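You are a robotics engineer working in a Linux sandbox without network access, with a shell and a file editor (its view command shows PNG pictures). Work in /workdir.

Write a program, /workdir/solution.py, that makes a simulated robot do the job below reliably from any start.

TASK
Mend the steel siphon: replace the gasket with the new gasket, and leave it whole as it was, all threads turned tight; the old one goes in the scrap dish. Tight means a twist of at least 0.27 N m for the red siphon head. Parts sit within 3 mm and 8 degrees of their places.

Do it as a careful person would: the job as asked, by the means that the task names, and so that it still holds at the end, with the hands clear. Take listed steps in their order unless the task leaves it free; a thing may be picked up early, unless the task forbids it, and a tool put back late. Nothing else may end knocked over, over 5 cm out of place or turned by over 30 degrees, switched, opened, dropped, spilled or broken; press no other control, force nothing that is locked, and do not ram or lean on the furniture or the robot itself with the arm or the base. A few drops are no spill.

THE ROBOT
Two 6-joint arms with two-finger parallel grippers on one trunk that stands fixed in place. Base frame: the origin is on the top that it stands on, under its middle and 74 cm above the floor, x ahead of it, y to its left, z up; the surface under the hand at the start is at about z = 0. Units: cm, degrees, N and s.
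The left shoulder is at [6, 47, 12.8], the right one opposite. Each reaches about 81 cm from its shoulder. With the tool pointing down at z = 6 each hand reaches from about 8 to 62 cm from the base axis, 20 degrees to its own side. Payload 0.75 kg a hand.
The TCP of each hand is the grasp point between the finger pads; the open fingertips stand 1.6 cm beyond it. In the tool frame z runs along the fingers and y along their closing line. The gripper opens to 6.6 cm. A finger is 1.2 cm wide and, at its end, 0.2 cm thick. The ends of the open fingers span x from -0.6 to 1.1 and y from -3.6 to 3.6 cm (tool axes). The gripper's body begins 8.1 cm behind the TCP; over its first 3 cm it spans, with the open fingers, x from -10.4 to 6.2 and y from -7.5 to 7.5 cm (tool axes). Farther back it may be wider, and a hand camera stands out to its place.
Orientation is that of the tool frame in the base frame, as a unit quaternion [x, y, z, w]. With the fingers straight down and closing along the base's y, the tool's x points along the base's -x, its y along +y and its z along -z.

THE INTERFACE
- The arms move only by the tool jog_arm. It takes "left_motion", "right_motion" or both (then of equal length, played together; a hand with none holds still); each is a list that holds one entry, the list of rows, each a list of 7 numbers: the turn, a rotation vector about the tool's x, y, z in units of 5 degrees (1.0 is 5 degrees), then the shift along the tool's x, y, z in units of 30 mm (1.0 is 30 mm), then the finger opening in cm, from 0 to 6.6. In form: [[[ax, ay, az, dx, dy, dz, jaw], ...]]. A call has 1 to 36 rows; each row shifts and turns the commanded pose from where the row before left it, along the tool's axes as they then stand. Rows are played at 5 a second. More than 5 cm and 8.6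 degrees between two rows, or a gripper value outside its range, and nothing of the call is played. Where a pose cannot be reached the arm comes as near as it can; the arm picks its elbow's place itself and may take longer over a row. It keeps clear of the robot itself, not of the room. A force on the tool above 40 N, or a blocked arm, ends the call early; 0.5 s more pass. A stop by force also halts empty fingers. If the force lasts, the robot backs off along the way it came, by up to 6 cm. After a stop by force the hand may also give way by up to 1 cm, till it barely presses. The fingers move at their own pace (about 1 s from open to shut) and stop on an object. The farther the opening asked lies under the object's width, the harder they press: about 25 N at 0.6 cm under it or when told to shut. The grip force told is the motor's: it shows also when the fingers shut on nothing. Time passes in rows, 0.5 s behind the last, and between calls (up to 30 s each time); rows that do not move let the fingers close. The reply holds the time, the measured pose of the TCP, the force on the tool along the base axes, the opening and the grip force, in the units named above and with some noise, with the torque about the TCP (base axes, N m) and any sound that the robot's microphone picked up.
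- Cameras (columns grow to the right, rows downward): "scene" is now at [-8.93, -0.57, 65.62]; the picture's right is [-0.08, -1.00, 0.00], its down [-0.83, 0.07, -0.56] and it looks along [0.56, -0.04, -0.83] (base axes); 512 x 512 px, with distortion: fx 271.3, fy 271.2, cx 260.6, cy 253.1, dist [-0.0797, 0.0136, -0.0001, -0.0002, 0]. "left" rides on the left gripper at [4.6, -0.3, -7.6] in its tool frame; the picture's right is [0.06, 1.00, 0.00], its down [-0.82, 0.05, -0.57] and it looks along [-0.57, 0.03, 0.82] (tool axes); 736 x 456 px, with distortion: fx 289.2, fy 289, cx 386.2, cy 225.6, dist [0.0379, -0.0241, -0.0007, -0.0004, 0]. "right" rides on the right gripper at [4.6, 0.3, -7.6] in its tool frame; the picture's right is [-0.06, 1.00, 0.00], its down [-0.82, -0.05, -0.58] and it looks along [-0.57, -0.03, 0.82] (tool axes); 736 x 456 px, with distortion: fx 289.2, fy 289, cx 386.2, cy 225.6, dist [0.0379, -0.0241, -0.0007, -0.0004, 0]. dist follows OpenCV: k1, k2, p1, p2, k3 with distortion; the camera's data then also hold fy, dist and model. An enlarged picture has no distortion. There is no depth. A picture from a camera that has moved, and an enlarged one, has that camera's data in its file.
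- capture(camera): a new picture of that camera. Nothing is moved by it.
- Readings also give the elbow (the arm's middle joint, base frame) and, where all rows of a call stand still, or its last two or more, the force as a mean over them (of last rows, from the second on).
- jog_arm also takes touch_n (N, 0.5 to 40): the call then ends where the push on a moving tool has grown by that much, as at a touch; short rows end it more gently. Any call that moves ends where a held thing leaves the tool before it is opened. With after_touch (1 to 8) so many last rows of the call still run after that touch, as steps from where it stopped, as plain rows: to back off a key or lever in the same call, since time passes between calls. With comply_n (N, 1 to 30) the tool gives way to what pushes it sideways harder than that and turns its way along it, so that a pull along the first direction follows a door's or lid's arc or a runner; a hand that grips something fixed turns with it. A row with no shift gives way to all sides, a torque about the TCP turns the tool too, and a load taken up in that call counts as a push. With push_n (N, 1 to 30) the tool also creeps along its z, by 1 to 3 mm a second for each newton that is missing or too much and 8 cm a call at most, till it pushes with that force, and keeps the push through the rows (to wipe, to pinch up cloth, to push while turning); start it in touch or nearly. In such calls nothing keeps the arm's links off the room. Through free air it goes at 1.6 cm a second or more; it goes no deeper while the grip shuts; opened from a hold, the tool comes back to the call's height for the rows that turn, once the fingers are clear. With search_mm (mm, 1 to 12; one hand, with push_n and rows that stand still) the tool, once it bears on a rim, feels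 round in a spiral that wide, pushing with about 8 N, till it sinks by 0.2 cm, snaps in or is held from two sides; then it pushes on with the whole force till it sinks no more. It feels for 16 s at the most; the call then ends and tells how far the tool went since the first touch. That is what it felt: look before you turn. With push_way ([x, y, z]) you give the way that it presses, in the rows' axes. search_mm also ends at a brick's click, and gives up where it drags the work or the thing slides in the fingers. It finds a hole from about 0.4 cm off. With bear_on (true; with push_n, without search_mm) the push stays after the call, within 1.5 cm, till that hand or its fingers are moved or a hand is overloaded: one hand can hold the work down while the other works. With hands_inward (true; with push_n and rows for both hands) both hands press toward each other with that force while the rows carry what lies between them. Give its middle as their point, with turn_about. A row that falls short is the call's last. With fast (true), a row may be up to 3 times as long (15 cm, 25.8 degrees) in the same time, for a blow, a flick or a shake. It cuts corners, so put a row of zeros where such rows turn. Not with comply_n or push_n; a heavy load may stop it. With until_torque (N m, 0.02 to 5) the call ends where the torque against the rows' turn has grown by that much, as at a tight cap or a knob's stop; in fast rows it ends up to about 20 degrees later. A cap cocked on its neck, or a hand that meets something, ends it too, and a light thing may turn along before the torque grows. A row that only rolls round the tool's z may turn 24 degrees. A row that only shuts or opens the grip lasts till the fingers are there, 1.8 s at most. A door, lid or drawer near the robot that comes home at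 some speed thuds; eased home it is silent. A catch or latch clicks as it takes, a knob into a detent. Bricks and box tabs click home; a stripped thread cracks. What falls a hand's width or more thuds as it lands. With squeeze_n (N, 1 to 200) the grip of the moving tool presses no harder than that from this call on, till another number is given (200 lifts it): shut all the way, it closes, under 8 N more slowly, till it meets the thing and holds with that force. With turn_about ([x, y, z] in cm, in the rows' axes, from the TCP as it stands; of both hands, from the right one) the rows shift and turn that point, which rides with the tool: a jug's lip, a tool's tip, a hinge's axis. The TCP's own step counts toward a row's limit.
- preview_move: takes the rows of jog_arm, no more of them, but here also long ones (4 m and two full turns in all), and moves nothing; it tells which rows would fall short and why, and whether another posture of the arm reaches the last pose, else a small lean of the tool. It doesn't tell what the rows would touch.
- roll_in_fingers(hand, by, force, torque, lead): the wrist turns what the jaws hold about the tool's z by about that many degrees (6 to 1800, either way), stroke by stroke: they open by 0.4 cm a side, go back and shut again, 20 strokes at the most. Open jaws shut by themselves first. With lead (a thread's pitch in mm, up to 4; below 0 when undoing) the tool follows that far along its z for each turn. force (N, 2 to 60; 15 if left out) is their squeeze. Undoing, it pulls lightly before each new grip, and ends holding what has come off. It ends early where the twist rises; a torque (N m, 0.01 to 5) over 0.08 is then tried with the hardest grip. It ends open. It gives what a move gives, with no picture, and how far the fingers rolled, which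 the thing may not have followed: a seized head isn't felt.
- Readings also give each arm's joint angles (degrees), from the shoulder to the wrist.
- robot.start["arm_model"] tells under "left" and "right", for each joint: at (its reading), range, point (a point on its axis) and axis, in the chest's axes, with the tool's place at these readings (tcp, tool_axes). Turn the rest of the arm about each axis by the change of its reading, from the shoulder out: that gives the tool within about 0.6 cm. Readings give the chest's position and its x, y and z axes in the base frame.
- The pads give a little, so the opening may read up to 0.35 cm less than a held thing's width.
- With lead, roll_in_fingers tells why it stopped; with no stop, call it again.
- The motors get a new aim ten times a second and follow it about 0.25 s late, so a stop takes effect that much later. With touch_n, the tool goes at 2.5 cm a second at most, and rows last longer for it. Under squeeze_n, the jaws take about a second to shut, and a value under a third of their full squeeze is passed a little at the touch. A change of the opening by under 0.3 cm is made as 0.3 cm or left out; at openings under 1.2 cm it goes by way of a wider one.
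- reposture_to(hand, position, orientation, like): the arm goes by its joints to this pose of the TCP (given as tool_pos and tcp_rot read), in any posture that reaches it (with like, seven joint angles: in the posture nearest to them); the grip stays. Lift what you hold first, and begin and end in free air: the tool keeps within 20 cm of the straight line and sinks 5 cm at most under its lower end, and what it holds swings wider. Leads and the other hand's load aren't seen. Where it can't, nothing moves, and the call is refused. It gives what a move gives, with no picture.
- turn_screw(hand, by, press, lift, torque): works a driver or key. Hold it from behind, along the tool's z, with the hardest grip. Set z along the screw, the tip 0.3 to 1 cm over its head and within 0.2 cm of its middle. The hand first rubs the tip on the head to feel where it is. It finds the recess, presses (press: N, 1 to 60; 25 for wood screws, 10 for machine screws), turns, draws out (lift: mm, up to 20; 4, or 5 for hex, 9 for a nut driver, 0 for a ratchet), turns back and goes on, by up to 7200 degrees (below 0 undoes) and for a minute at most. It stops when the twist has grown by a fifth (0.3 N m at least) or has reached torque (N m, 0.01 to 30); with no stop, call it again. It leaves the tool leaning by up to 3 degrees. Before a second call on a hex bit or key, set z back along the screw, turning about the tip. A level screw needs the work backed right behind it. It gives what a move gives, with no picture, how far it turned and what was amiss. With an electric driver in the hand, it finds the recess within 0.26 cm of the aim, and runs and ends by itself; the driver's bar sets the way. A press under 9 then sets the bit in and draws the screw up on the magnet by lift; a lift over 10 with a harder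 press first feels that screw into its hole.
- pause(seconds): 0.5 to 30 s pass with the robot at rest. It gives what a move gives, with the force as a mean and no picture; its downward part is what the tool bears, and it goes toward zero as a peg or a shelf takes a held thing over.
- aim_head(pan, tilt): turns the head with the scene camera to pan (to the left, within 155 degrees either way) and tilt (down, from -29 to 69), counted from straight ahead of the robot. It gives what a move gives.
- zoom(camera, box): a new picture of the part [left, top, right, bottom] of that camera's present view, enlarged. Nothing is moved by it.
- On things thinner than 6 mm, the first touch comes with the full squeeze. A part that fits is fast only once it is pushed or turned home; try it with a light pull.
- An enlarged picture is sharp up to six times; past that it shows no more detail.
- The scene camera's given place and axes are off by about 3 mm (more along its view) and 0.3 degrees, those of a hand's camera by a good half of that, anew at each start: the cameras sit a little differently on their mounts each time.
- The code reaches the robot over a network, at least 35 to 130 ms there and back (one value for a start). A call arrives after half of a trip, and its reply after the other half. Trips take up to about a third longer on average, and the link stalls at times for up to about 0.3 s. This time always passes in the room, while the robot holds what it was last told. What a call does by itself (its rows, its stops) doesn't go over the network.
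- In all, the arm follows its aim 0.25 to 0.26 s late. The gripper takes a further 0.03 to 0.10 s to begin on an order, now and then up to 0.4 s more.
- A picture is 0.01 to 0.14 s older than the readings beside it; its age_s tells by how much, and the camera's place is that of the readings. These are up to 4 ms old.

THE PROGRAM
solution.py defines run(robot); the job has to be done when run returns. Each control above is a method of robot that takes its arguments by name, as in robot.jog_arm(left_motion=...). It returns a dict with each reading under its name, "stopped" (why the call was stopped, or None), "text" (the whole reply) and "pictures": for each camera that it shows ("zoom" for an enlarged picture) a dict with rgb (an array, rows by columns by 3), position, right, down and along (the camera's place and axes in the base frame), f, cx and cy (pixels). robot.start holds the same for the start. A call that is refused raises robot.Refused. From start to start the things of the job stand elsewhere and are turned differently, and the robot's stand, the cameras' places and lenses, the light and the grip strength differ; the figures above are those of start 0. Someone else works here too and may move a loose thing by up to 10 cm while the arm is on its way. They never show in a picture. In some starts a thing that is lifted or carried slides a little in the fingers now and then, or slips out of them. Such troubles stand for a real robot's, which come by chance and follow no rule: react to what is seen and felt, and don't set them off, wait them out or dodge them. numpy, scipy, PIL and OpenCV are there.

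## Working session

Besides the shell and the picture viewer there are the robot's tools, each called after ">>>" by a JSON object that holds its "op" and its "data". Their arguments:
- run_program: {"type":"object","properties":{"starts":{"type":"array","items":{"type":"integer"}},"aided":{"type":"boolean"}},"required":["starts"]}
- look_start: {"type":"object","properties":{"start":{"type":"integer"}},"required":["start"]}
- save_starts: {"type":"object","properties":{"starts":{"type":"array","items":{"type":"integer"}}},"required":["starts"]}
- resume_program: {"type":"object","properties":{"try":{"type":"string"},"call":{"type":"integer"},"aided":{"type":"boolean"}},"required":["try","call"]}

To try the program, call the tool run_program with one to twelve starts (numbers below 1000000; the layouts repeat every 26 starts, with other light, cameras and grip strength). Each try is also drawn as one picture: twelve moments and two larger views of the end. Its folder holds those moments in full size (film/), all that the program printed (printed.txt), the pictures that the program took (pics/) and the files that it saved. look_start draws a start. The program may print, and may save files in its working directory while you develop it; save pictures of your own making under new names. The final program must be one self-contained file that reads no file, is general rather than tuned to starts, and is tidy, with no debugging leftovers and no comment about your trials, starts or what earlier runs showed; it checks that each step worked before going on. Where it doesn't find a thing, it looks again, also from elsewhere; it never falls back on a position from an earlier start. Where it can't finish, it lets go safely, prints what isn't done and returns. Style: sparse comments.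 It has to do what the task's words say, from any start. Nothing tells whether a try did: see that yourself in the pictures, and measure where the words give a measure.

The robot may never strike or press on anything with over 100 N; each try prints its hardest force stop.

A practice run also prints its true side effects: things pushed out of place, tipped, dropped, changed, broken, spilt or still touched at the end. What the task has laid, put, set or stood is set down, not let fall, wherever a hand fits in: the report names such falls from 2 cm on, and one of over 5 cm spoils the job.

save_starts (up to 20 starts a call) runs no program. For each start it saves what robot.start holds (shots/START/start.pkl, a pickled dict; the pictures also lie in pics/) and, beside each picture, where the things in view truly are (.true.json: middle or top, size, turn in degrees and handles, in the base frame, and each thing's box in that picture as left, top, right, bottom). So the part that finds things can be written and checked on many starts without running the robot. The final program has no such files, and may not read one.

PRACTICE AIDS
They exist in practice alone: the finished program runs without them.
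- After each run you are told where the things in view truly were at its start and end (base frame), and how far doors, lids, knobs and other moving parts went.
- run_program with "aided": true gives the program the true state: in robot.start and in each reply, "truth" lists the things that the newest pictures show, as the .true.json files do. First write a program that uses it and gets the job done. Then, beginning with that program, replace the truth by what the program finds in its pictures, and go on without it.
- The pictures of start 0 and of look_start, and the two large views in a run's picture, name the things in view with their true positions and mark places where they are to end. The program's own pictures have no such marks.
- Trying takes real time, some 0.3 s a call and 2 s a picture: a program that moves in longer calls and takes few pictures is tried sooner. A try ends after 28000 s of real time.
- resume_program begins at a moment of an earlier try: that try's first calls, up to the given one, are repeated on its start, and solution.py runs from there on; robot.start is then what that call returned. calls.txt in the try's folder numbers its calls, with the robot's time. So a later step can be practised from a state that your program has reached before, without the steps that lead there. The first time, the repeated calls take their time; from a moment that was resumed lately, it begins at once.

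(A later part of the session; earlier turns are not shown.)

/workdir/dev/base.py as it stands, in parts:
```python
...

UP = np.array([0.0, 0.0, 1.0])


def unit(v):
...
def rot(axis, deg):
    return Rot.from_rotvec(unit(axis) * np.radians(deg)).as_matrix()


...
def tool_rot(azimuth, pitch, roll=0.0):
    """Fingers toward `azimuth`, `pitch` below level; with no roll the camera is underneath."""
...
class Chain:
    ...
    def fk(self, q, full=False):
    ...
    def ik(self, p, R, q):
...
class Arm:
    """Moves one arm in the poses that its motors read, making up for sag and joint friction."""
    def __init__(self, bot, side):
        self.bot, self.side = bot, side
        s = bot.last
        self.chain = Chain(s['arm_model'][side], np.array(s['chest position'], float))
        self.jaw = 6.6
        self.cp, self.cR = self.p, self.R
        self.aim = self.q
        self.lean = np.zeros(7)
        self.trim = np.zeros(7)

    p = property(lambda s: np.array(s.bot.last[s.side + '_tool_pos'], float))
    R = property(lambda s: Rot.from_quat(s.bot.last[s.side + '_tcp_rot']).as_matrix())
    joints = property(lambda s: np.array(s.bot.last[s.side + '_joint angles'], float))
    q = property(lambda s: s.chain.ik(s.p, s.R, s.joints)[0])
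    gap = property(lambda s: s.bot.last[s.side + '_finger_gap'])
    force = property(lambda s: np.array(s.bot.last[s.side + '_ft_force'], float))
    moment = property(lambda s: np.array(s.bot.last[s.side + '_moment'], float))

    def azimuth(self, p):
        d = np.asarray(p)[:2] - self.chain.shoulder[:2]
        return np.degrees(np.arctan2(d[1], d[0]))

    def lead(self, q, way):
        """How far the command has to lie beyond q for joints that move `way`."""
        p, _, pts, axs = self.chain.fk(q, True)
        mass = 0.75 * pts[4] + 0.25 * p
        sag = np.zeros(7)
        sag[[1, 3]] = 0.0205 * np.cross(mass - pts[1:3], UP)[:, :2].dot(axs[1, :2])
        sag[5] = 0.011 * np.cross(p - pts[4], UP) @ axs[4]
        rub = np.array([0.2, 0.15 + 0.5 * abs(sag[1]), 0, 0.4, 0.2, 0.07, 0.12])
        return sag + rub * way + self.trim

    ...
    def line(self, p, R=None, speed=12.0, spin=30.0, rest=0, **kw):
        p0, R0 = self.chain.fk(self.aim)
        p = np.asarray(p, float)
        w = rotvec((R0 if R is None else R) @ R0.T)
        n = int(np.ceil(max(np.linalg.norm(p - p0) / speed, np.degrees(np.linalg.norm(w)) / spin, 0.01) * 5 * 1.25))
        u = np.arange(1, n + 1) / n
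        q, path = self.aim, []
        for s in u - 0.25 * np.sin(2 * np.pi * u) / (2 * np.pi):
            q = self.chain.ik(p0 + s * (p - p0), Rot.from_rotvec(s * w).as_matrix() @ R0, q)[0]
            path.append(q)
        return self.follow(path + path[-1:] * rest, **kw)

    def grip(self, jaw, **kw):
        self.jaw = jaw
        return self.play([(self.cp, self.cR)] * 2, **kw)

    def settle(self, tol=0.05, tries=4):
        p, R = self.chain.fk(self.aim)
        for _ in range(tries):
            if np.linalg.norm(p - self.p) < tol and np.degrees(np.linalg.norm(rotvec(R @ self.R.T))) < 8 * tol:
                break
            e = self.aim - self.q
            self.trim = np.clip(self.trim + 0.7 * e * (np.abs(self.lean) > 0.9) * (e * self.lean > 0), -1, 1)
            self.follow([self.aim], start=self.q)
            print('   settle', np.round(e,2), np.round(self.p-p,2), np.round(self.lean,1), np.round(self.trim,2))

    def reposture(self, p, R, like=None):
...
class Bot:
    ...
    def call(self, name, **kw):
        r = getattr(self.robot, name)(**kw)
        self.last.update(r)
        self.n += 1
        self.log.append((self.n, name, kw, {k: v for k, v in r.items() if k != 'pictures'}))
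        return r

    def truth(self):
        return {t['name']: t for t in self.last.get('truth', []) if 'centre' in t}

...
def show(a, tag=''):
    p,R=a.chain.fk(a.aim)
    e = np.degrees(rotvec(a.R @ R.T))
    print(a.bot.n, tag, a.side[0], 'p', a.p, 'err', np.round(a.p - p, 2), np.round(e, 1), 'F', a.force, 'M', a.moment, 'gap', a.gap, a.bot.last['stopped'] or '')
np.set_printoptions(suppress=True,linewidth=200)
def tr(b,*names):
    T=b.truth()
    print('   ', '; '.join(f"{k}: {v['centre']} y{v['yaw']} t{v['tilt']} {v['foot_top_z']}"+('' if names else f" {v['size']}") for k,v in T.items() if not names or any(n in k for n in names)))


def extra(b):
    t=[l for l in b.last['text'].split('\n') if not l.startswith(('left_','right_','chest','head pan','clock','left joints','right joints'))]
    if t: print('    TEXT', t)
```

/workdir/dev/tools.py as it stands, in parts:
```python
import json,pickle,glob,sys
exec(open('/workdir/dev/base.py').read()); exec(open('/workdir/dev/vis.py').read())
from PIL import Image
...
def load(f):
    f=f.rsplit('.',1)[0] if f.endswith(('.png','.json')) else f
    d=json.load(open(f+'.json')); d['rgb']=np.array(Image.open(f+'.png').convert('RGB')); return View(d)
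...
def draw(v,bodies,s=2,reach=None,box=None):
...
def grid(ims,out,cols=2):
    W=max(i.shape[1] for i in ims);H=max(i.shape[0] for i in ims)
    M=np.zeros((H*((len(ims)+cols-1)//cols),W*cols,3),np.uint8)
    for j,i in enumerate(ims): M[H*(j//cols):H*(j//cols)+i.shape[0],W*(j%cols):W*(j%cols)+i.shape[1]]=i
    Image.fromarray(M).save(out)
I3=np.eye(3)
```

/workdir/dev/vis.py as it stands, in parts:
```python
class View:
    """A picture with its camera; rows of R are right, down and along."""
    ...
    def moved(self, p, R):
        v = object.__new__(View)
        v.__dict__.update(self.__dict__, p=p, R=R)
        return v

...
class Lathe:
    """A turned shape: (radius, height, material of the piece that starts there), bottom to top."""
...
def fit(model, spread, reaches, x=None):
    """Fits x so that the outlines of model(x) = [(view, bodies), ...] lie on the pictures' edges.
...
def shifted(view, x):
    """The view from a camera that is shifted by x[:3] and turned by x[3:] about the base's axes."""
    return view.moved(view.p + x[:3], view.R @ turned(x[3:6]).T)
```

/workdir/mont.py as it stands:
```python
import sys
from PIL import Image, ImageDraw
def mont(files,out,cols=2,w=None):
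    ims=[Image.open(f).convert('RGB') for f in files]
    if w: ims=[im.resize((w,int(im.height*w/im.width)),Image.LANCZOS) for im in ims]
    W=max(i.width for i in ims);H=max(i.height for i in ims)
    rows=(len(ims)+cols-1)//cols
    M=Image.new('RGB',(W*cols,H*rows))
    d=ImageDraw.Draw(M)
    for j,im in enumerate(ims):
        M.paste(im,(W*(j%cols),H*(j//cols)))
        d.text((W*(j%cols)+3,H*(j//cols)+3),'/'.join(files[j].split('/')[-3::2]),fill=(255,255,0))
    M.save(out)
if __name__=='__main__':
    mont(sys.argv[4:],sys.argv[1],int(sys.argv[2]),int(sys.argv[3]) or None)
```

>>> {"op": "run_program", "data": {"starts": [0], "aided": true}}

```text
start 0: the program ran to its end; ended at 14 s after 14 calls; force stops 0; side effects: none; picture: runs/011_start0/film.png
truly, at the start (base frame, cm): new gasket middle [18.1, 18.8, 0.8], turned 129.0 degrees; red siphon head middle [25.6, 4.5, 21.1], turned -90.0 degrees; scrap dish top [19.2, -22.6, 0.4], turned -63.0 degrees; steel siphon bottle middle [25.6, 5.0, 9.3], turned -90.0 degrees; tube stand middle [30.6, 25.0, 3.8], turned -90.0 degrees; leaflet middle [52.9, 38.8, 13.3], turned -93.0 degrees; scrap dish middle [19.2, -22.6, 1.3], turned -63.0 degrees
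truly, at the end (base frame, cm): new gasket middle [18.1, 18.8, 0.8], turned 129.0 degrees; red siphon head middle [25.6, 4.5, 21.1], turned -90.0 degrees; scrap dish top [19.2, -22.6, 0.4], turned -63.0 degrees; tube stand middle [30.6, 25.0, 3.8], turned -90.0 degrees; steel siphon bottle middle [25.6, 5.0, 9.3], turned -90.0 degrees; scrap dish middle [19.2, -22.6, 1.3], turned -63.0 degrees; leaflet middle [52.9, 38.8, 13.3], turned -93.0 degrees
```

```bash
cd /workdir; d=$(ls -d runs/* | tail -1); ls $d/pics/*.png | tail -n +4; python3 mont.py pics/m.png 3 520 $(ls $d/pics/*.png | tail -n +4)
```

```text
runs/011_start0/pics/003_right.png
runs/011_start0/pics/005_zoom.png
runs/011_start0/pics/006_zoom.png
runs/011_start0/pics/008_right.png
runs/011_start0/pics/009_zoom.png
runs/011_start0/pics/011_zoom.png
runs/011_start0/pics/014_left.png
runs/011_start0/pics/016_left.png
```

View /workdir/pics/m.png

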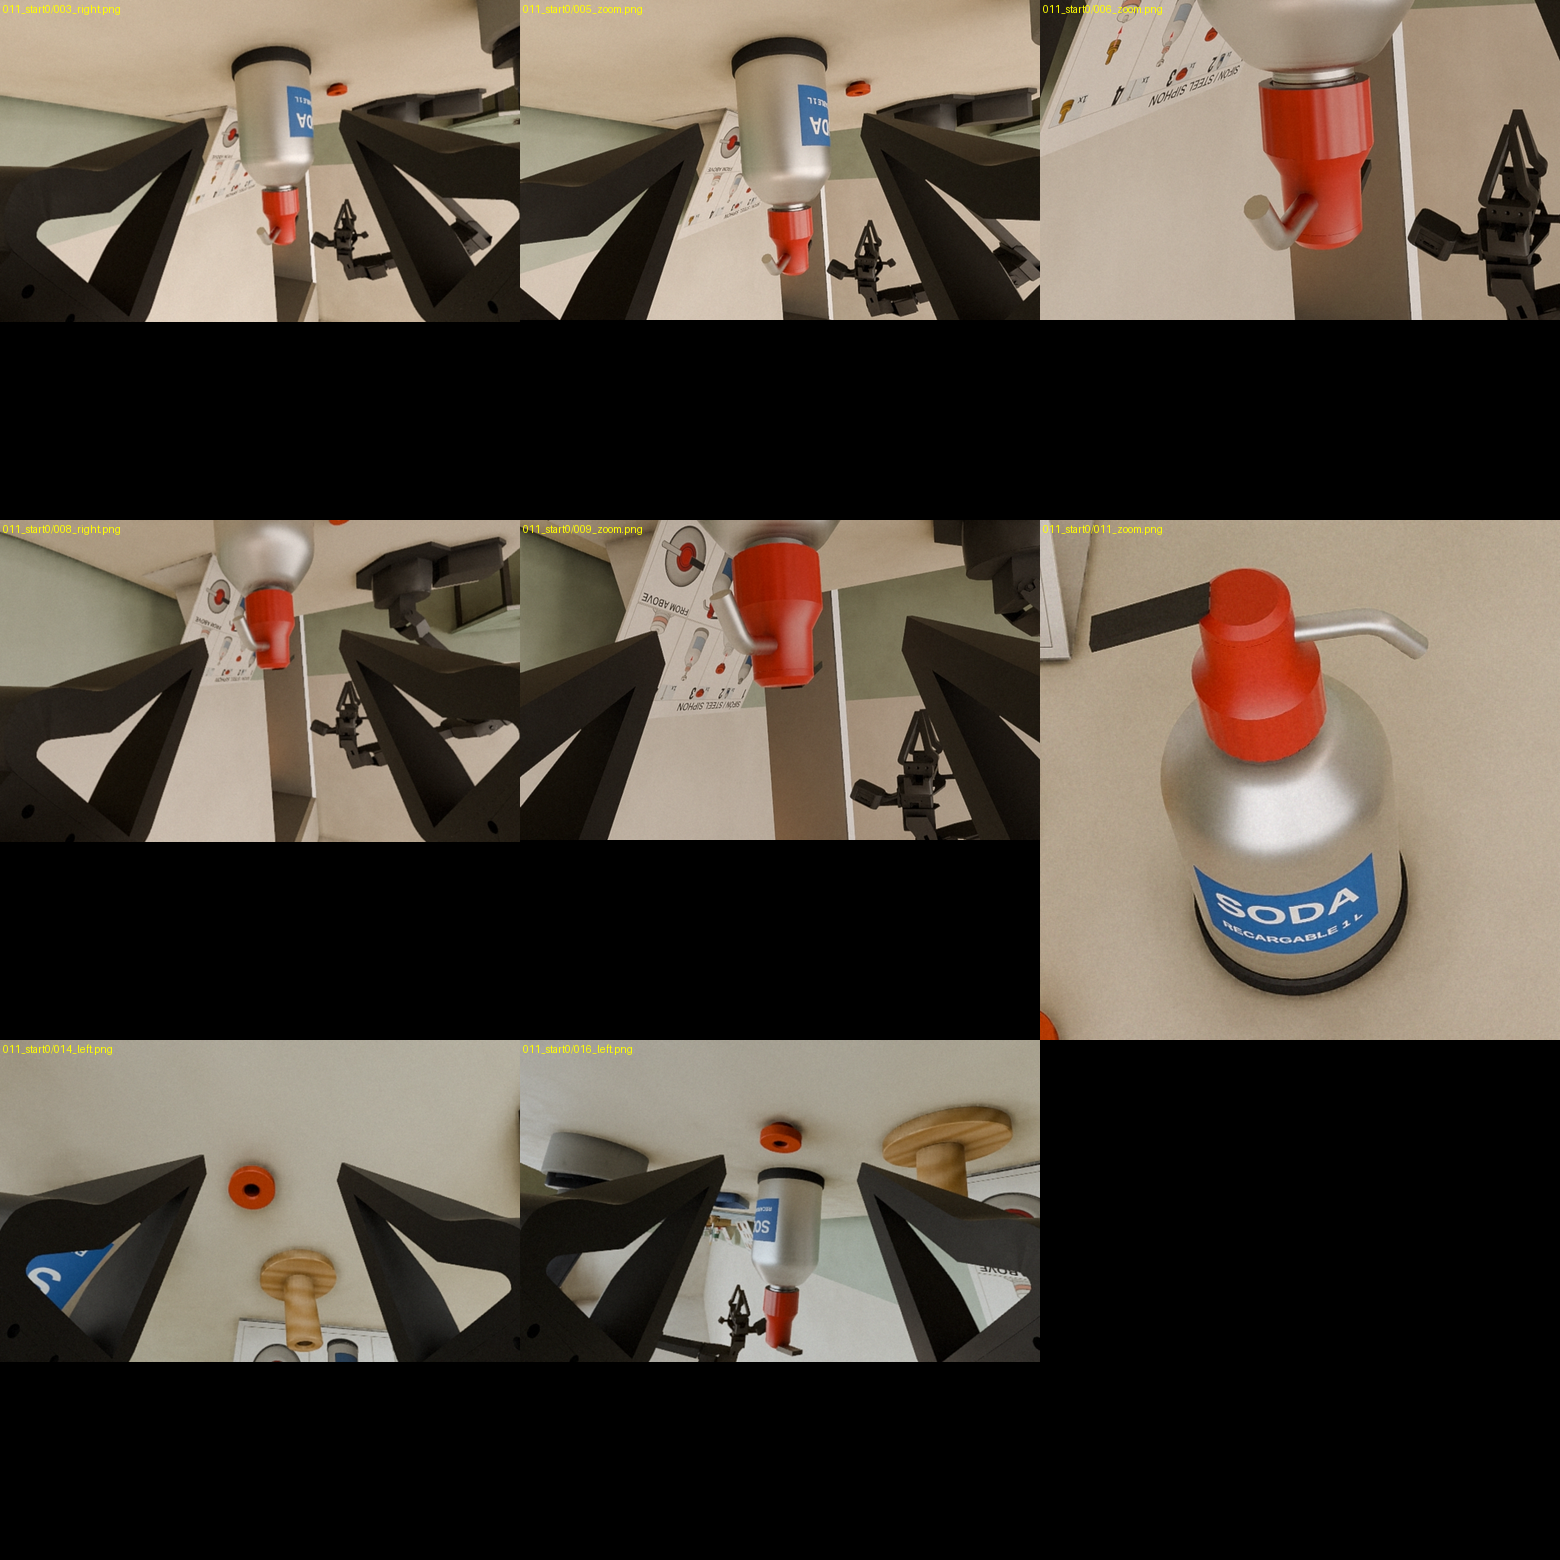

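```bash
cd /workdir; cat > dev/geo1.py <<'E'
exec(open('/workdir/dev/tools.py').read())
import time
r='runs/011_start0/pics/'
groups=[[r+'003_right',r+'005_zoom',r+'006_zoom'],[r+'008_right',r+'009_zoom'],[r+'011_zoom'],[r+'016_left'],['runs/006_start0/pics/038_left','runs/006_start0/pics/041_zoom'],['runs/006_start0/pics/035_right']]
V=[[load(f) for f in g] for g in groups]
g0=np.array([20.6,1.75,21.9,24.5,1.45,1.2,1.5,5.0,4.0,9.0, 0.7,1.2,0.55,2.6])
gs=np.array([.3,.1,.3,.3,.1,.3,.3,.1,.5,.5,.2,.2,.1,.02])
def shapes(g):
    head=Lathe((2.1,17.3,'red'),(g[13],17.3,'red'),(g[13],g[0],'red'),(g[1],g[2],'red'),(g[1],g[3],'red'),(g[4],24.9,'red'),(0,24.9))
    bot=Lathe((0,0,'black'),(5.5,0,'black'),(5.5,g[5],'black'),(g[7],g[6],'steel'),(g[7],g[8],'blue'),(g[7],g[9],'steel'),(g[7],12.5,'steel'),(4.6,14,'steel'),(2.7,16.2,'steel'),(1.8,16.8,'steel'),(1.8,17.3,'steel'),(0,17.3))
    gas=Lathe((0,0,'red'),(g[11],0,'red'),(g[11],g[10],'red'),(1.85,g[10],'red'),(1.85,1.6,'red'),(g[12],1.6,'hole'),(0,1.6))
    return head,bot,gas
B=np.array([25.6,5,0]);G=np.array([18.1,18.8,0])
def bodies(g):
    h,b,ga=shapes(g); return [(h,B,I3),(b,B,I3),(ga,G,I3)]
X=[]
for vs in V:
    t=time.time()
    x0=np.zeros(6)
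    if 'left' in groups[len(X)][0]: x0=np.array([-.4,-.3,0,0,0,0.])
    x,q=fit(lambda x:[(shifted(vs[0],x),bodies(g0))],[.5]*3+[3]*3,[30,20,12,8,5,3],x0)
    print(x,q,time.time()-t); X.append(x)
n=len(g0)
def model(x): 
    bo=bodies(g0+x[:n])
    return [(shifted(v,x[n+6*i:n+6*i+6]),bo) for i,vs in enumerate(V) for v in vs]
x,q=fit(model,np.r_[gs,([.5]*3+[3]*3)*len(V)],[10,6,4,3,3],np.r_[np.zeros(n),np.ravel(X)])
print(g0+x[:n],q); print(x[n:].reshape(-1,6))
M=model(x)
grid([draw(*M[i],s=1,reach=3) for i in (1,2,4,5,6,8)],'pics/m.png')
E
python3 dev/geo1.py
```

```text
[-0.45  -0.292  0.076  2.164  0.627  0.236] 0.421875 0.17983317375183105
[-0.597 -0.45   0.171  2.398  0.37   0.553] 0.8392857142857143 0.14011073112487793
[-0.147  0.2    0.336  0.02   0.201 -0.265] 0.5579710144927537 0.1769087314605713
[-0.633  0.561  0.178 -0.072  1.872  3.35 ] 0.5987261146496815 0.17109346389770508
[-0.587 -0.496 -0.115 -0.318 -0.739  3.768] 0.7162162162162162 0.16295433044433594
[-0.2   -0.195 -0.286  2.532  0.027 -0.395] 0.4080717488789238 0.17327570915222168
[20.293  1.81  21.705 24.293  1.164  1.27   1.438  5.207  4.345  8.81   0.799  1.064  0.547  2.597] 0.698509485094851
[[-0.329 -0.143 -0.275  2.561  0.526  0.336]
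 [-0.333 -0.127  0.131  2.191  0.862  0.504]
 [ 0.193  0.197  0.074  0.043  0.389 -0.263]
 [-0.465  0.111  0.12   0.25   2.042  3.406]
 [-0.536 -0.583 -0.294 -0.065 -0.623  3.703]
 [-0.295 -0.206 -0.082  2.216  0.114 -0.621]]
```

View /workdir/pics/m.png

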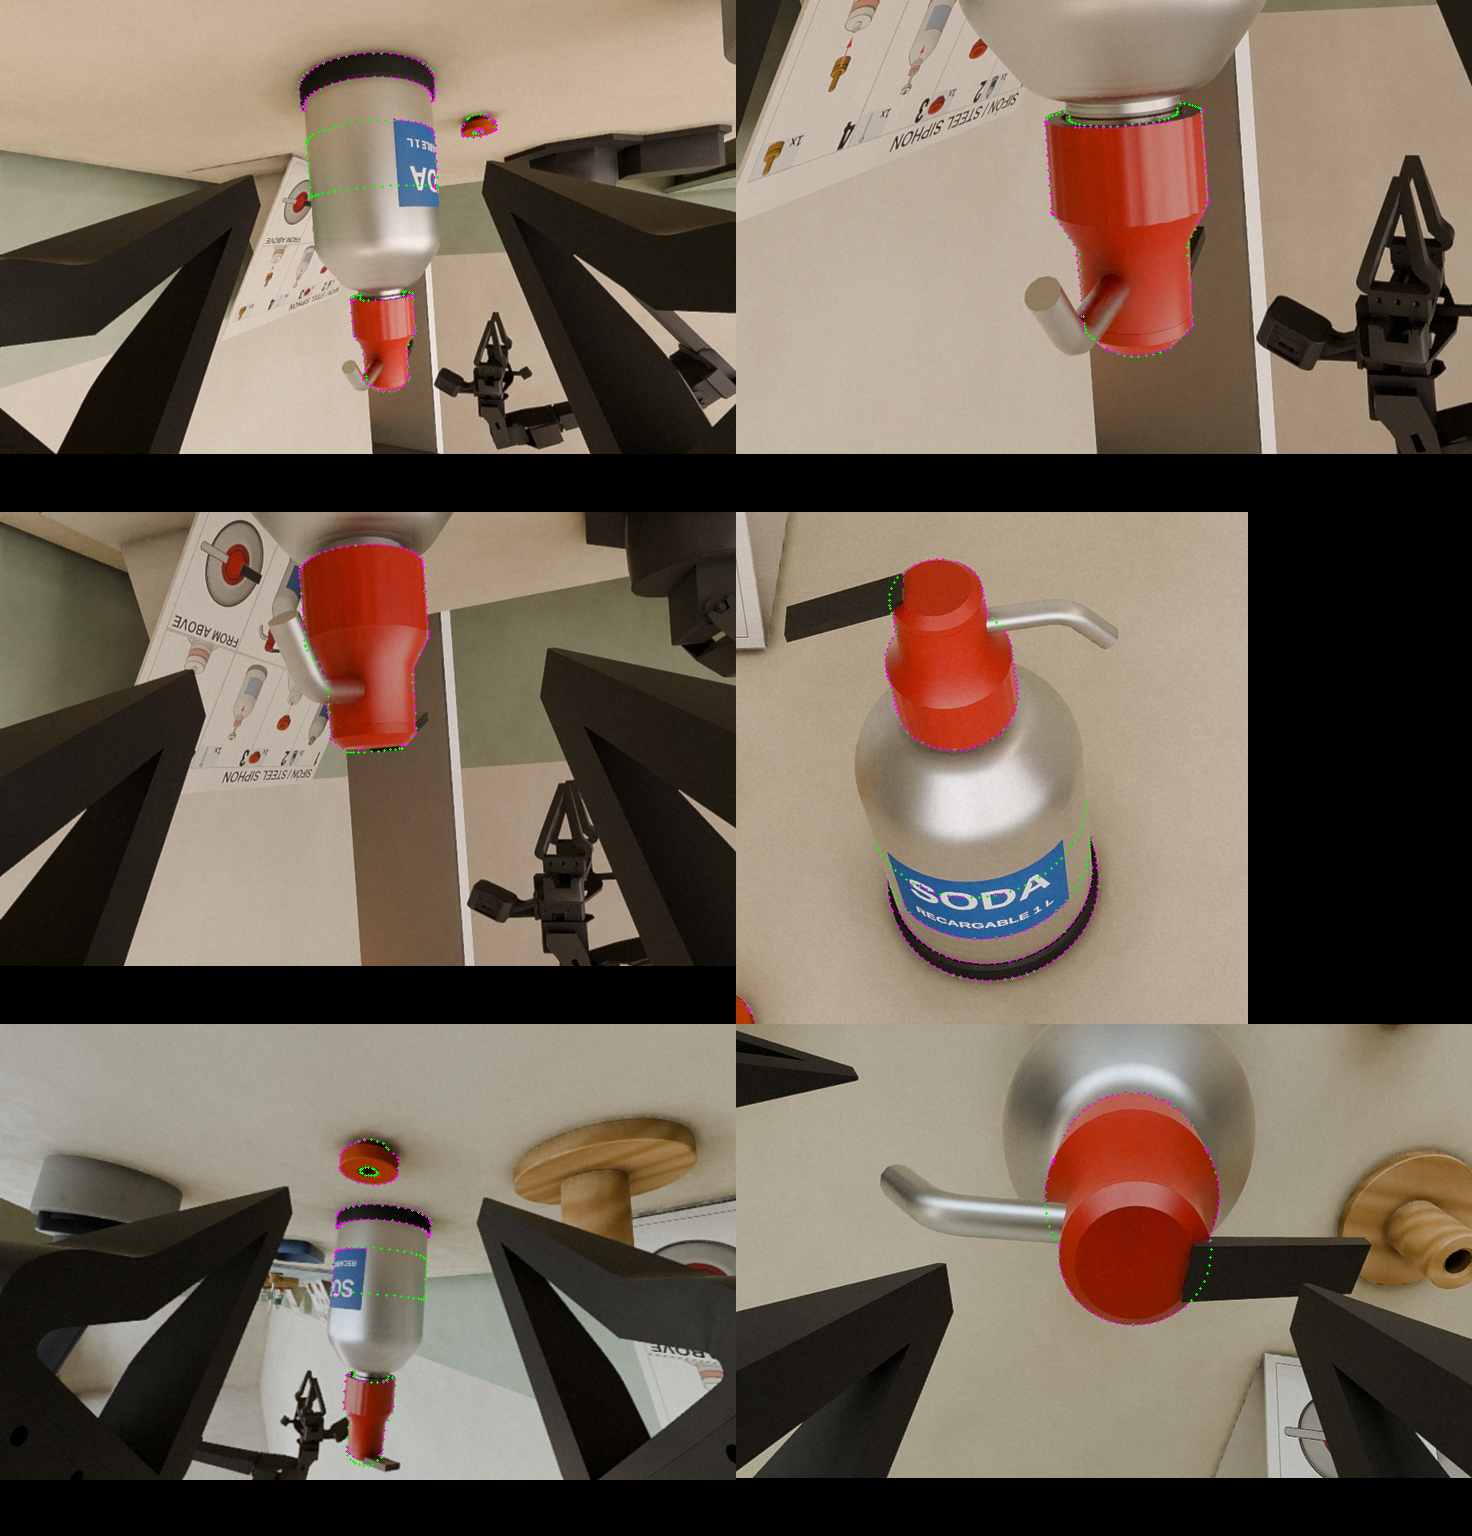

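```bash
cd /workdir; python3 - <<'E'
s=open('dev/geo1.py').read()
s=s.replace("g0=np.array([20.6,1.75,21.9,24.5,1.45,1.2,1.5,5.0,4.0,9.0, 0.7,1.2,0.55,2.6])","g0=np.array([20.3,1.8,21.7,24.3,1.4,1.27,1.44,5.2,4.3,10.3, 0.8,1.06,0.55,2.6,24.7,17.3])").replace(".1,.02])",".1,.02,.2,.03])")
s=s.replace("(2.1,17.3,'red'),(g[13],17.3,'red')","(2.1,g[15],'under'),(g[13],g[15],'red')").replace("(g[4],24.9,'red'),(0,24.9)","(g[4],g[14],'red'),(0,g[14])").replace("(g[12],1.6,'hole')","(g[12],1.6,'red')")
s=s.replace("grid([","#grid([")
open('dev/geo1.py','w').write(s)
E
python3 dev/geo1.py | tail -7
```

```text
[20.279  1.807 21.644 24.253  1.41   1.336  1.485  5.231  4.409 10.425  0.695  1.077  0.55   2.589 24.672 17.255] 0.727331189710611
[[-0.451 -0.076  0.283  1.611  0.877  0.051]
 [-0.281 -0.114  0.026  2.278  0.753  0.64 ]
 [ 0.242  0.152  0.01   0.038  0.399 -0.171]
 [-0.555  0.353  0.118  0.052  1.928  3.382]
 [-0.509 -0.581 -0.362 -0.05  -0.572  3.667]
 [-0.305 -0.153  0.181  1.609  0.321 -0.694]]
```

```bash
cd /workdir; python3 - <<'E'
s=open('dev/base.py').read()
s=s.replace('''    p = property(lambda s: np.array(s.bot.last[s.side + '_tool_pos'], float))
    R = property(lambda s: Rot.from_quat(s.bot.last[s.side + '_tcp_rot']).as_matrix())
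''','''    read_p = property(lambda s: np.array(s.bot.last[s.side + '_tool_pos'], float))
    read_R = property(lambda s: Rot.from_quat(s.bot.last[s.side + '_tcp_rot']).as_matrix())
    p = property(lambda s: s.pose(s.q)[0])
    R = property(lambda s: s.pose(s.q)[1])
''').replace("s.chain.ik(s.p, s.R, s.joints)","s.chain.ik(s.read_p, s.read_R, s.joints)")
s=s.replace("self.cp, self.cR = self.p, self.R","self.cp, self.cR = self.read_p, self.read_R")
s=s.replace("        self.jaw = 6.6\n","        self.jaw = 6.6\n        self.off = np.zeros(7)\n        self.load = np.zeros(7)\n")
s=s.replace("    def azimuth(self, p):",'''    def pose(self, q):
        return self.chain.fk(q + self.off)

    def solve(self, p, R, q):
        return self.chain.ik(p, R, q + self.off)[0] - self.off

    def look(self, box=None):
        r = self.bot.call('capture', camera=self.side) if box is None else self.bot.call('zoom', camera=self.side, box=box)
        v = View(r['pictures'][self.side if box is None else 'zoom'])
        v.q = self.q
        p, R = self.chain.fk(v.q)
        v.mount = (v.p - p) @ R, v.R @ R
        return v

    def placed(self, v, off):
        p, R = self.chain.fk(v.q + off)
        return v.moved(p + R @ v.mount[0], v.mount[1] @ R.T)

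    def azimuth(self, p):''')
s=s.replace("p0, R0 = self.chain.fk(self.aim)","p0, R0 = self.pose(self.aim)").replace("q = self.chain.ik(p0 + s * (p - p0), Rot.from_rotvec(s * w).as_matrix() @ R0, q)[0]","q = self.solve(p0 + s * (p - p0), Rot.from_rotvec(s * w).as_matrix() @ R0, q)")
s=s.replace("p, R = self.chain.fk(self.aim)\n        for _","p, R = self.pose(self.aim)\n        for _").replace("self.trim + 0.7 * e","0.9 * self.trim + 0.3 * e").replace("            print('   settle', np.round(e,2), np.round(self.p-p,2), np.round(self.lean,1), np.round(self.trim,2))\n","")
s=s.replace("return sag + rub * way + self.trim","return sag + rub * way + self.trim + self.load")
s=s.replace("p,R=a.chain.fk(a.aim)","p,R=a.pose(a.aim)").replace("'p', a.p, 'err'","'p', np.round(a.p,2), 'err'")
s=s.replace("    def settle(self",'''    def press(self, force):
        """Leans on the joints so that the tool pushes with `force` where it stands."""
        p, _, pts, axs = self.chain.fk(self.aim, True)
        self.load[self.chain.live] = np.cross(axs, p - pts) @ np.asarray(force, float) / 100 / STIFFNESS

    def settle(self''')
s=s.replace("UP = np.array([0.0, 0.0, 1.0])\n","UP = np.array([0.0, 0.0, 1.0])\nSTIFFNESS = np.array([0.75, 3.5, 3.0, 0.7, 0.65, 0.4])  # N m per degree\n")
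open('dev/base.py','w').write(s)
E
cat > dev/shapes.py <<'E'


HEAD = Lathe((2.1, 0, 'under'), (2.6, 0, 'red'), (2.6, 3.0, 'red'), (1.8, 4.4, 'red'), (1.8, 7.0, 'red'), (1.4, 7.4, 'red'), (0, 7.4))
BOTTLE = Lathe((0, 0, 'black'), (5.5, 0, 'black'), (5.5, 1.33, 'black'), (5.22, 1.5, 'steel'), (5.22, 4.4, 'blue'),
               (5.22, 10.4, 'steel'), (5.22, 12.5, 'steel'), (4.6, 14, 'steel'), (2.7, 16.2, 'steel'), (1.8, 16.8, 'steel'),
               (1.8, 17.3, 'steel'), (0, 17.3))
GASKET = Lathe((0, 0, 'red'), (1.08, 0, 'red'), (1.08, 0.7, 'red'), (1.85, 0.7, 'red'), (1.85, 1.6, 'red'), (0, 1.6))
I3 = np.eye(3)
E
cat > dev/e3.py <<'E'

def calib(A, bodies, box=None):
    v=A.look()
    live=A.chain.live
    def off(x):
        o=A.off.copy(); o[live]+=x; return o
    x,q=fit(lambda x:[(A.placed(v,off(x)),bodies)],[.5,.7,.7,2,2,3],[30,20,12,8,5,3])
    A.off=off(x); print('calib',A.side,np.round(A.off,2),round(q,2))

def run(robot):
    b=Bot(robot); L=Arm(b,'left'); Rr=Arm(b,'right')
    B=np.array([25.6,5.0,0]); G=np.array([18.1,18.8,0])
    bodies=[(HEAD,B+[0,0,17.27],I3),(BOTTLE,B,I3),(GASKET,G,I3)]
    az=Rr.azimuth(B); d=np.array([np.cos(np.radians(az)),np.sin(np.radians(az)),0])
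    Rr.reposture(B-d*16+[0,0,22],tool_rot(az,40))
    def Rj(j): return rot(UP,j)@tool_rot(0,90)
    L.reposture(B+[0,0,29],Rj(0)); L.line(B+[0,0,28],Rj(0)); calib(L,bodies)
    L.line(B+[0,0,28],Rj(-90)); calib(L,bodies)
    L.line(B+[0,0,23.6],Rj(-90)); L.settle(0.08); show(L,'down')
    L.look()
    L.grip(0); show(L,'grip')
    for f in (4,8,12):
        L.press([0,0,-f]); L.line(B+[0,0,23.6],rest=1); show(L,'press')
    Rr.look()
    for j in (-85,-80,-75,-70,-60,-45,-20,20,60,90):
        L.line(B+[0,0,23.6],Rj(j),spin=20,rest=2); show(L,f'turn {j}'); extra(b); tr(b,'head','bottle')
    Rr.look()
E
cat dev/base.py dev/vis.py dev/shapes.py dev/e3.py > solution.py; cat > last.sh <<'E'
d=$(ls -d /workdir/runs/* | tail -1); echo $d; cut -c1-${1:-200} $d/printed.txt | sed 's/red siphon //g;s/steel siphon //g'
E
```

```text
(no output)
```

>>> {"op": "run_program", "data": {"starts": [0], "aided": true}}

```text
start 0: the program ran to its end; ended at 40 s after 27 calls; force stops 0; side effects: soda head is still touched; picture: runs/012_start0/film.png
truly, at the start (base frame, cm): new gasket middle [18.1, 18.8, 0.8], turned 129.0 degrees; red siphon head middle [25.6, 4.5, 21.1], turned -90.0 degrees; scrap dish top [19.2, -22.6, 0.4], turned -63.0 degrees; steel siphon bottle middle [25.6, 5.0, 9.3], turned -90.0 degrees; tube stand middle [30.6, 25.0, 3.8], turned -90.0 degrees; leaflet middle [52.9, 38.8, 13.3], turned -93.0 degrees; scrap dish middle [19.2, -22.6, 1.3], turned -63.0 degrees
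truly, at the end (base frame, cm): new gasket middle [18.1, 18.8, 0.8], turned 129.0 degrees; red siphon head middle [25.7, 5.4, 21.2], turned 75.0 degrees; scrap dish top [19.2, -22.6, 0.4], turned -63.0 degrees; steel siphon bottle middle [25.6, 5.0, 9.3], turned -90.0 degrees; scrap dish middle [19.2, -22.6, 1.3], turned -63.0 degrees; tube stand middle [30.6, 25.0, 3.8], turned -90.0 degrees
.36 
17 turn -85 l p [25.52  5.11 23.59] err [-0.08  0.11 -0.01] [ 0.  -0.  -1.1] F [ 2.8 -6.1 16. ] M [ 0.09  0.15 -0.39] gap 4.36 
    red siphon head: [25.6, 4.5, 21.1] y-90.0 t0 [17.3, 24.9]; steel siphon bottle: [25.6, 5.0, 9.3] y-90.0 t0 [0.0, 18.5]
18 turn -80 l p [25.54  5.13 23.58] err [-0.06  0.13 -0.02] [-0.  -0.  -0.9] F [ 0.8 -1.6 12.2] M [ 0.09 -0.15 -0.25] gap 4.3 
    red siphon head: [25.6, 4.5, 21.1] y-90.0 t0 [17.3, 24.9]; steel siphon bottle: [25.6, 5.0, 9.3] y-90.0 t0 [0.0, 18.5]
19 turn -75 l p [25.51  5.24 23.57] err [-0.09  0.24 -0.03] [ 0.3  0.1 -1.2] F [ 1.3 -0.8 13.1] M [-0.05  0.15 -0.58] gap 4.3 
    red siphon head: [25.6, 4.5, 21.1] y-90.0 t0 [17.3, 24.9]; steel siphon bottle: [25.6, 5.0, 9.3] y-90.0 t0 [0.0, 18.5]
20 turn -70 l p [25.5   5.26 23.57] err [-0.1   0.26 -0.03] [ 0.3  0.1 -1.4] F [-0.7  4.3  9.2] M [-0.12  0.1  -0.61] gap 4.3 
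    red siphon head: [25.6, 4.5, 21.1] y-86.0 t0 [17.3, 24.9]; steel siphon bottle: [25.6, 5.0, 9.3] y-90.0 t0 [0.0, 18.5]
21 turn -60 l p [25.5   5.27 23.58] err [-0.1   0.27 -0.02] [ 0.4  0.1 -1.2] F [-1.7  4.9  8.8] M [-0.14  0.07 -0.46] gap 4.3 
    red siphon head: [25.7, 4.5, 21.1] y-76.0 t0 [17.3, 24.9]; steel siphon bottle: [25.6, 5.0, 9.3] y-90.0 t0 [0.0, 18.5]
22 turn -45 l p [25.51  5.28 23.59] err [-0.09  0.28 -0.01] [ 0.6  0.1 -0.6] F [-3.4  7.3  7.3] M [-0.05 -0.18 -0.14] gap 4.3 
    red siphon head: [25.8, 4.6, 21.1] y-60.0 t0 [17.3, 24.9]; steel siphon bottle: [25.6, 5.0, 9.3] y-90.0 t0 [0.0, 18.5]
23 turn -20 l p [25.53  5.29 23.63] err [-0.07  0.29  0.03] [ 0.4  0.2 -0.5] F [-3.9  7.5  7.5] M [-0.15 -0.15 -0.12] gap 4.3 
    red siphon head: [26.0, 4.7, 21.1] y-35.0 t0 [17.3, 24.9]; steel siphon bottle: [25.6, 5.0, 9.3] y-90.0 t0 [0.0, 18.5]
24 turn 20 l p [25.53  5.3  23.66] err [-0.07  0.3   0.06] [ 0.4  0.1 -0.4] F [-0.9  0.9 13.1] M [-0.1   0.04 -0.19] gap 4.3 
    red siphon head: [26.1, 5.0, 21.2] y5.0 t0 [17.4, 25.0]; steel siphon bottle: [25.6, 5.0, 9.3] y-90.0 t0 [0.0, 18.5]
25 turn 60 l p [25.51  5.32 23.68] err [-0.09  0.32  0.08] [ 0.3  0.1 -0.6] F [-3.   5.5  8.2] M [-0.12 -0.26 -0.14] gap 4.3 
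    red siphon head: [26.0, 5.3, 21.2] y45.0 t0 [17.4, 25.0]; steel siphon bottle: [25.6, 5.0, 9.3] y-90.0 t0 [0.0, 18.5]
26 turn 90 l p [25.46  5.34 23.69] err [-0.14  0.34  0.09] [ 0.3 -0.1 -0.5] F [-1.1  1.4 12.8] M [-0.04  0.01 -0.17] gap 4.32 
    red siphon head: [25.7, 5.4, 21.2] y75.0 t0 [17.4, 25.0]; steel siphon bottle: [25.6, 5.0, 9.3] y-90.0 t0 [0.0, 18.5]
```

```bash
cd /workdir; sh last.sh | head -9; d=runs/012_start0; python3 mont.py pics/m.png 2 0 $(ls $d/pics/*.png | tail -n 4)
```

```text
/workdir/runs/012_start0
calib left [ 0.89 -0.32  0.    0.98 -0.52 -0.86  4.48] 0.9
calib left [ 0.62 -0.41  0.    1.29 -0.86 -0.8   4.29] 1.0
10 down l p [25.59  4.97 23.6 ] err [-0.01 -0.03 -0.  ] [-0.3 -0.1  0.1] F [ 1.5 -4.5 -0.3] M [-0.09  0.01  0.03] gap 6.61 
12 grip l p [25.52  5.15 23.6 ] err [-0.08  0.15 -0.  ] [0.1 0.1 0.1] F [ 2.3 -5.   1.3] M [0.09 0.19 0.01] gap 4.36 
13 press l p [25.51  5.15 23.6 ] err [-0.09  0.15 -0.  ] [0.1 0.1 0. ] F [-0.4  0.1  0.9] M [-0.11  0.15  0.06] gap 4.36 
14 press l p [25.51  5.14 23.6 ] err [-0.09  0.14 -0.  ] [0.2 0.  0. ] F [ 2.  -6.  11.9] M [0.21 0.3  0.09] gap 4.36 
15 press l p [25.5   5.14 23.6 ] err [-0.1   0.14 -0.  ] [0.2 0.  0. ] F [ 1.9 -7.6 15.9] M [0.13 0.23 0.09] gap 4.36 
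17 turn -85 l p [25.52  5.11 23.59] err [-0.08  0.11 -0.01] [ 0.  -0.  -1.1] F [ 2.8 -6.1 16. ] M [ 0.09  0.15 -0.39] gap 4.36 
```

View /workdir/pics/m.png

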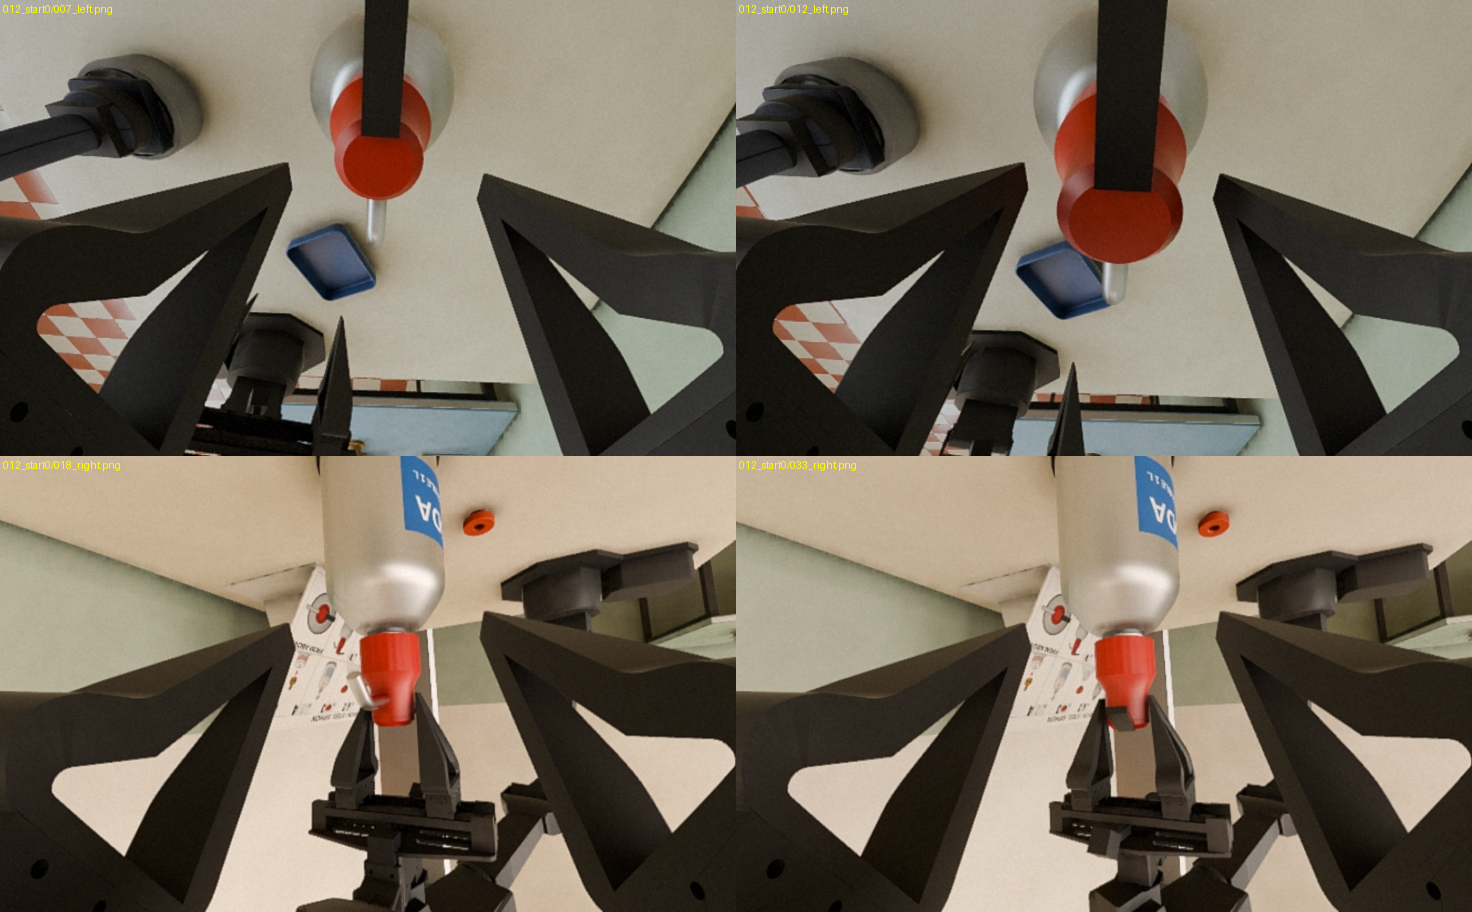

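```bash
cd /workdir; python3 - <<'E'
s=open('dev/e3.py').read()
a=s.index('def run(robot)')
s=s[:a]+'''def run(robot):
    b=Bot(robot); L=Arm(b,'left'); Rr=Arm(b,'right')
    T=b.truth()
    B=np.array(T['steel siphon bottle']['centre'])*[1,1,0]; G=np.array(T['new gasket']['centre'])*[1,1,0]
    bodies=[(HEAD,B+[0,0,17.27],I3),(BOTTLE,B,I3),(GASKET,G,I3)]
    def Rj(j): return rot(UP,j)@tool_rot(0,90)
    L.reposture(B+[0,3,31],Rj(0)); L.line(B+[0,0,28],Rj(0)); calib(L,bodies)
    L.line(B+[0,0,28],Rj(-90)); calib(L,bodies)
    z={0:20.3,1:22.2,8:21.2}[[0,1,8][int(np.argmin([abs(G[0]-v) for v in (18.1,6.2,24.8)]))]]
    L.line(B+[0,0,z],Rj(-90)); L.settle(0.08)
    L.grip(0); show(L,'grip')
    L.press([0,0,-11]); L.line(B+[0,0,z],rest=1); show(L,'press')
    def go(j):
        L.line(B+[0,0,z],Rj(j),spin=20,rest=2); T=b.truth(); h,o=T['red siphon head'],T['steel siphon bottle']
        print(j,'Mz',L.moment[2],'Fz',L.force[2],'z',round(L.p[2],2),'gap',L.gap,'head',h['yaw'],'bottle',o['yaw'],o['tilt']); extra(b)
    for j in (-85,-80,-75,-70,-60,-45,-60,-70,-80,-85,-90,-95,-100,-105,-110,-120,-130): go(j)
'''
open('dev/e3.py','w').write(s)
E
cat dev/base.py dev/vis.py dev/shapes.py dev/e3.py > solution.py
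```

```text
(no output)
```

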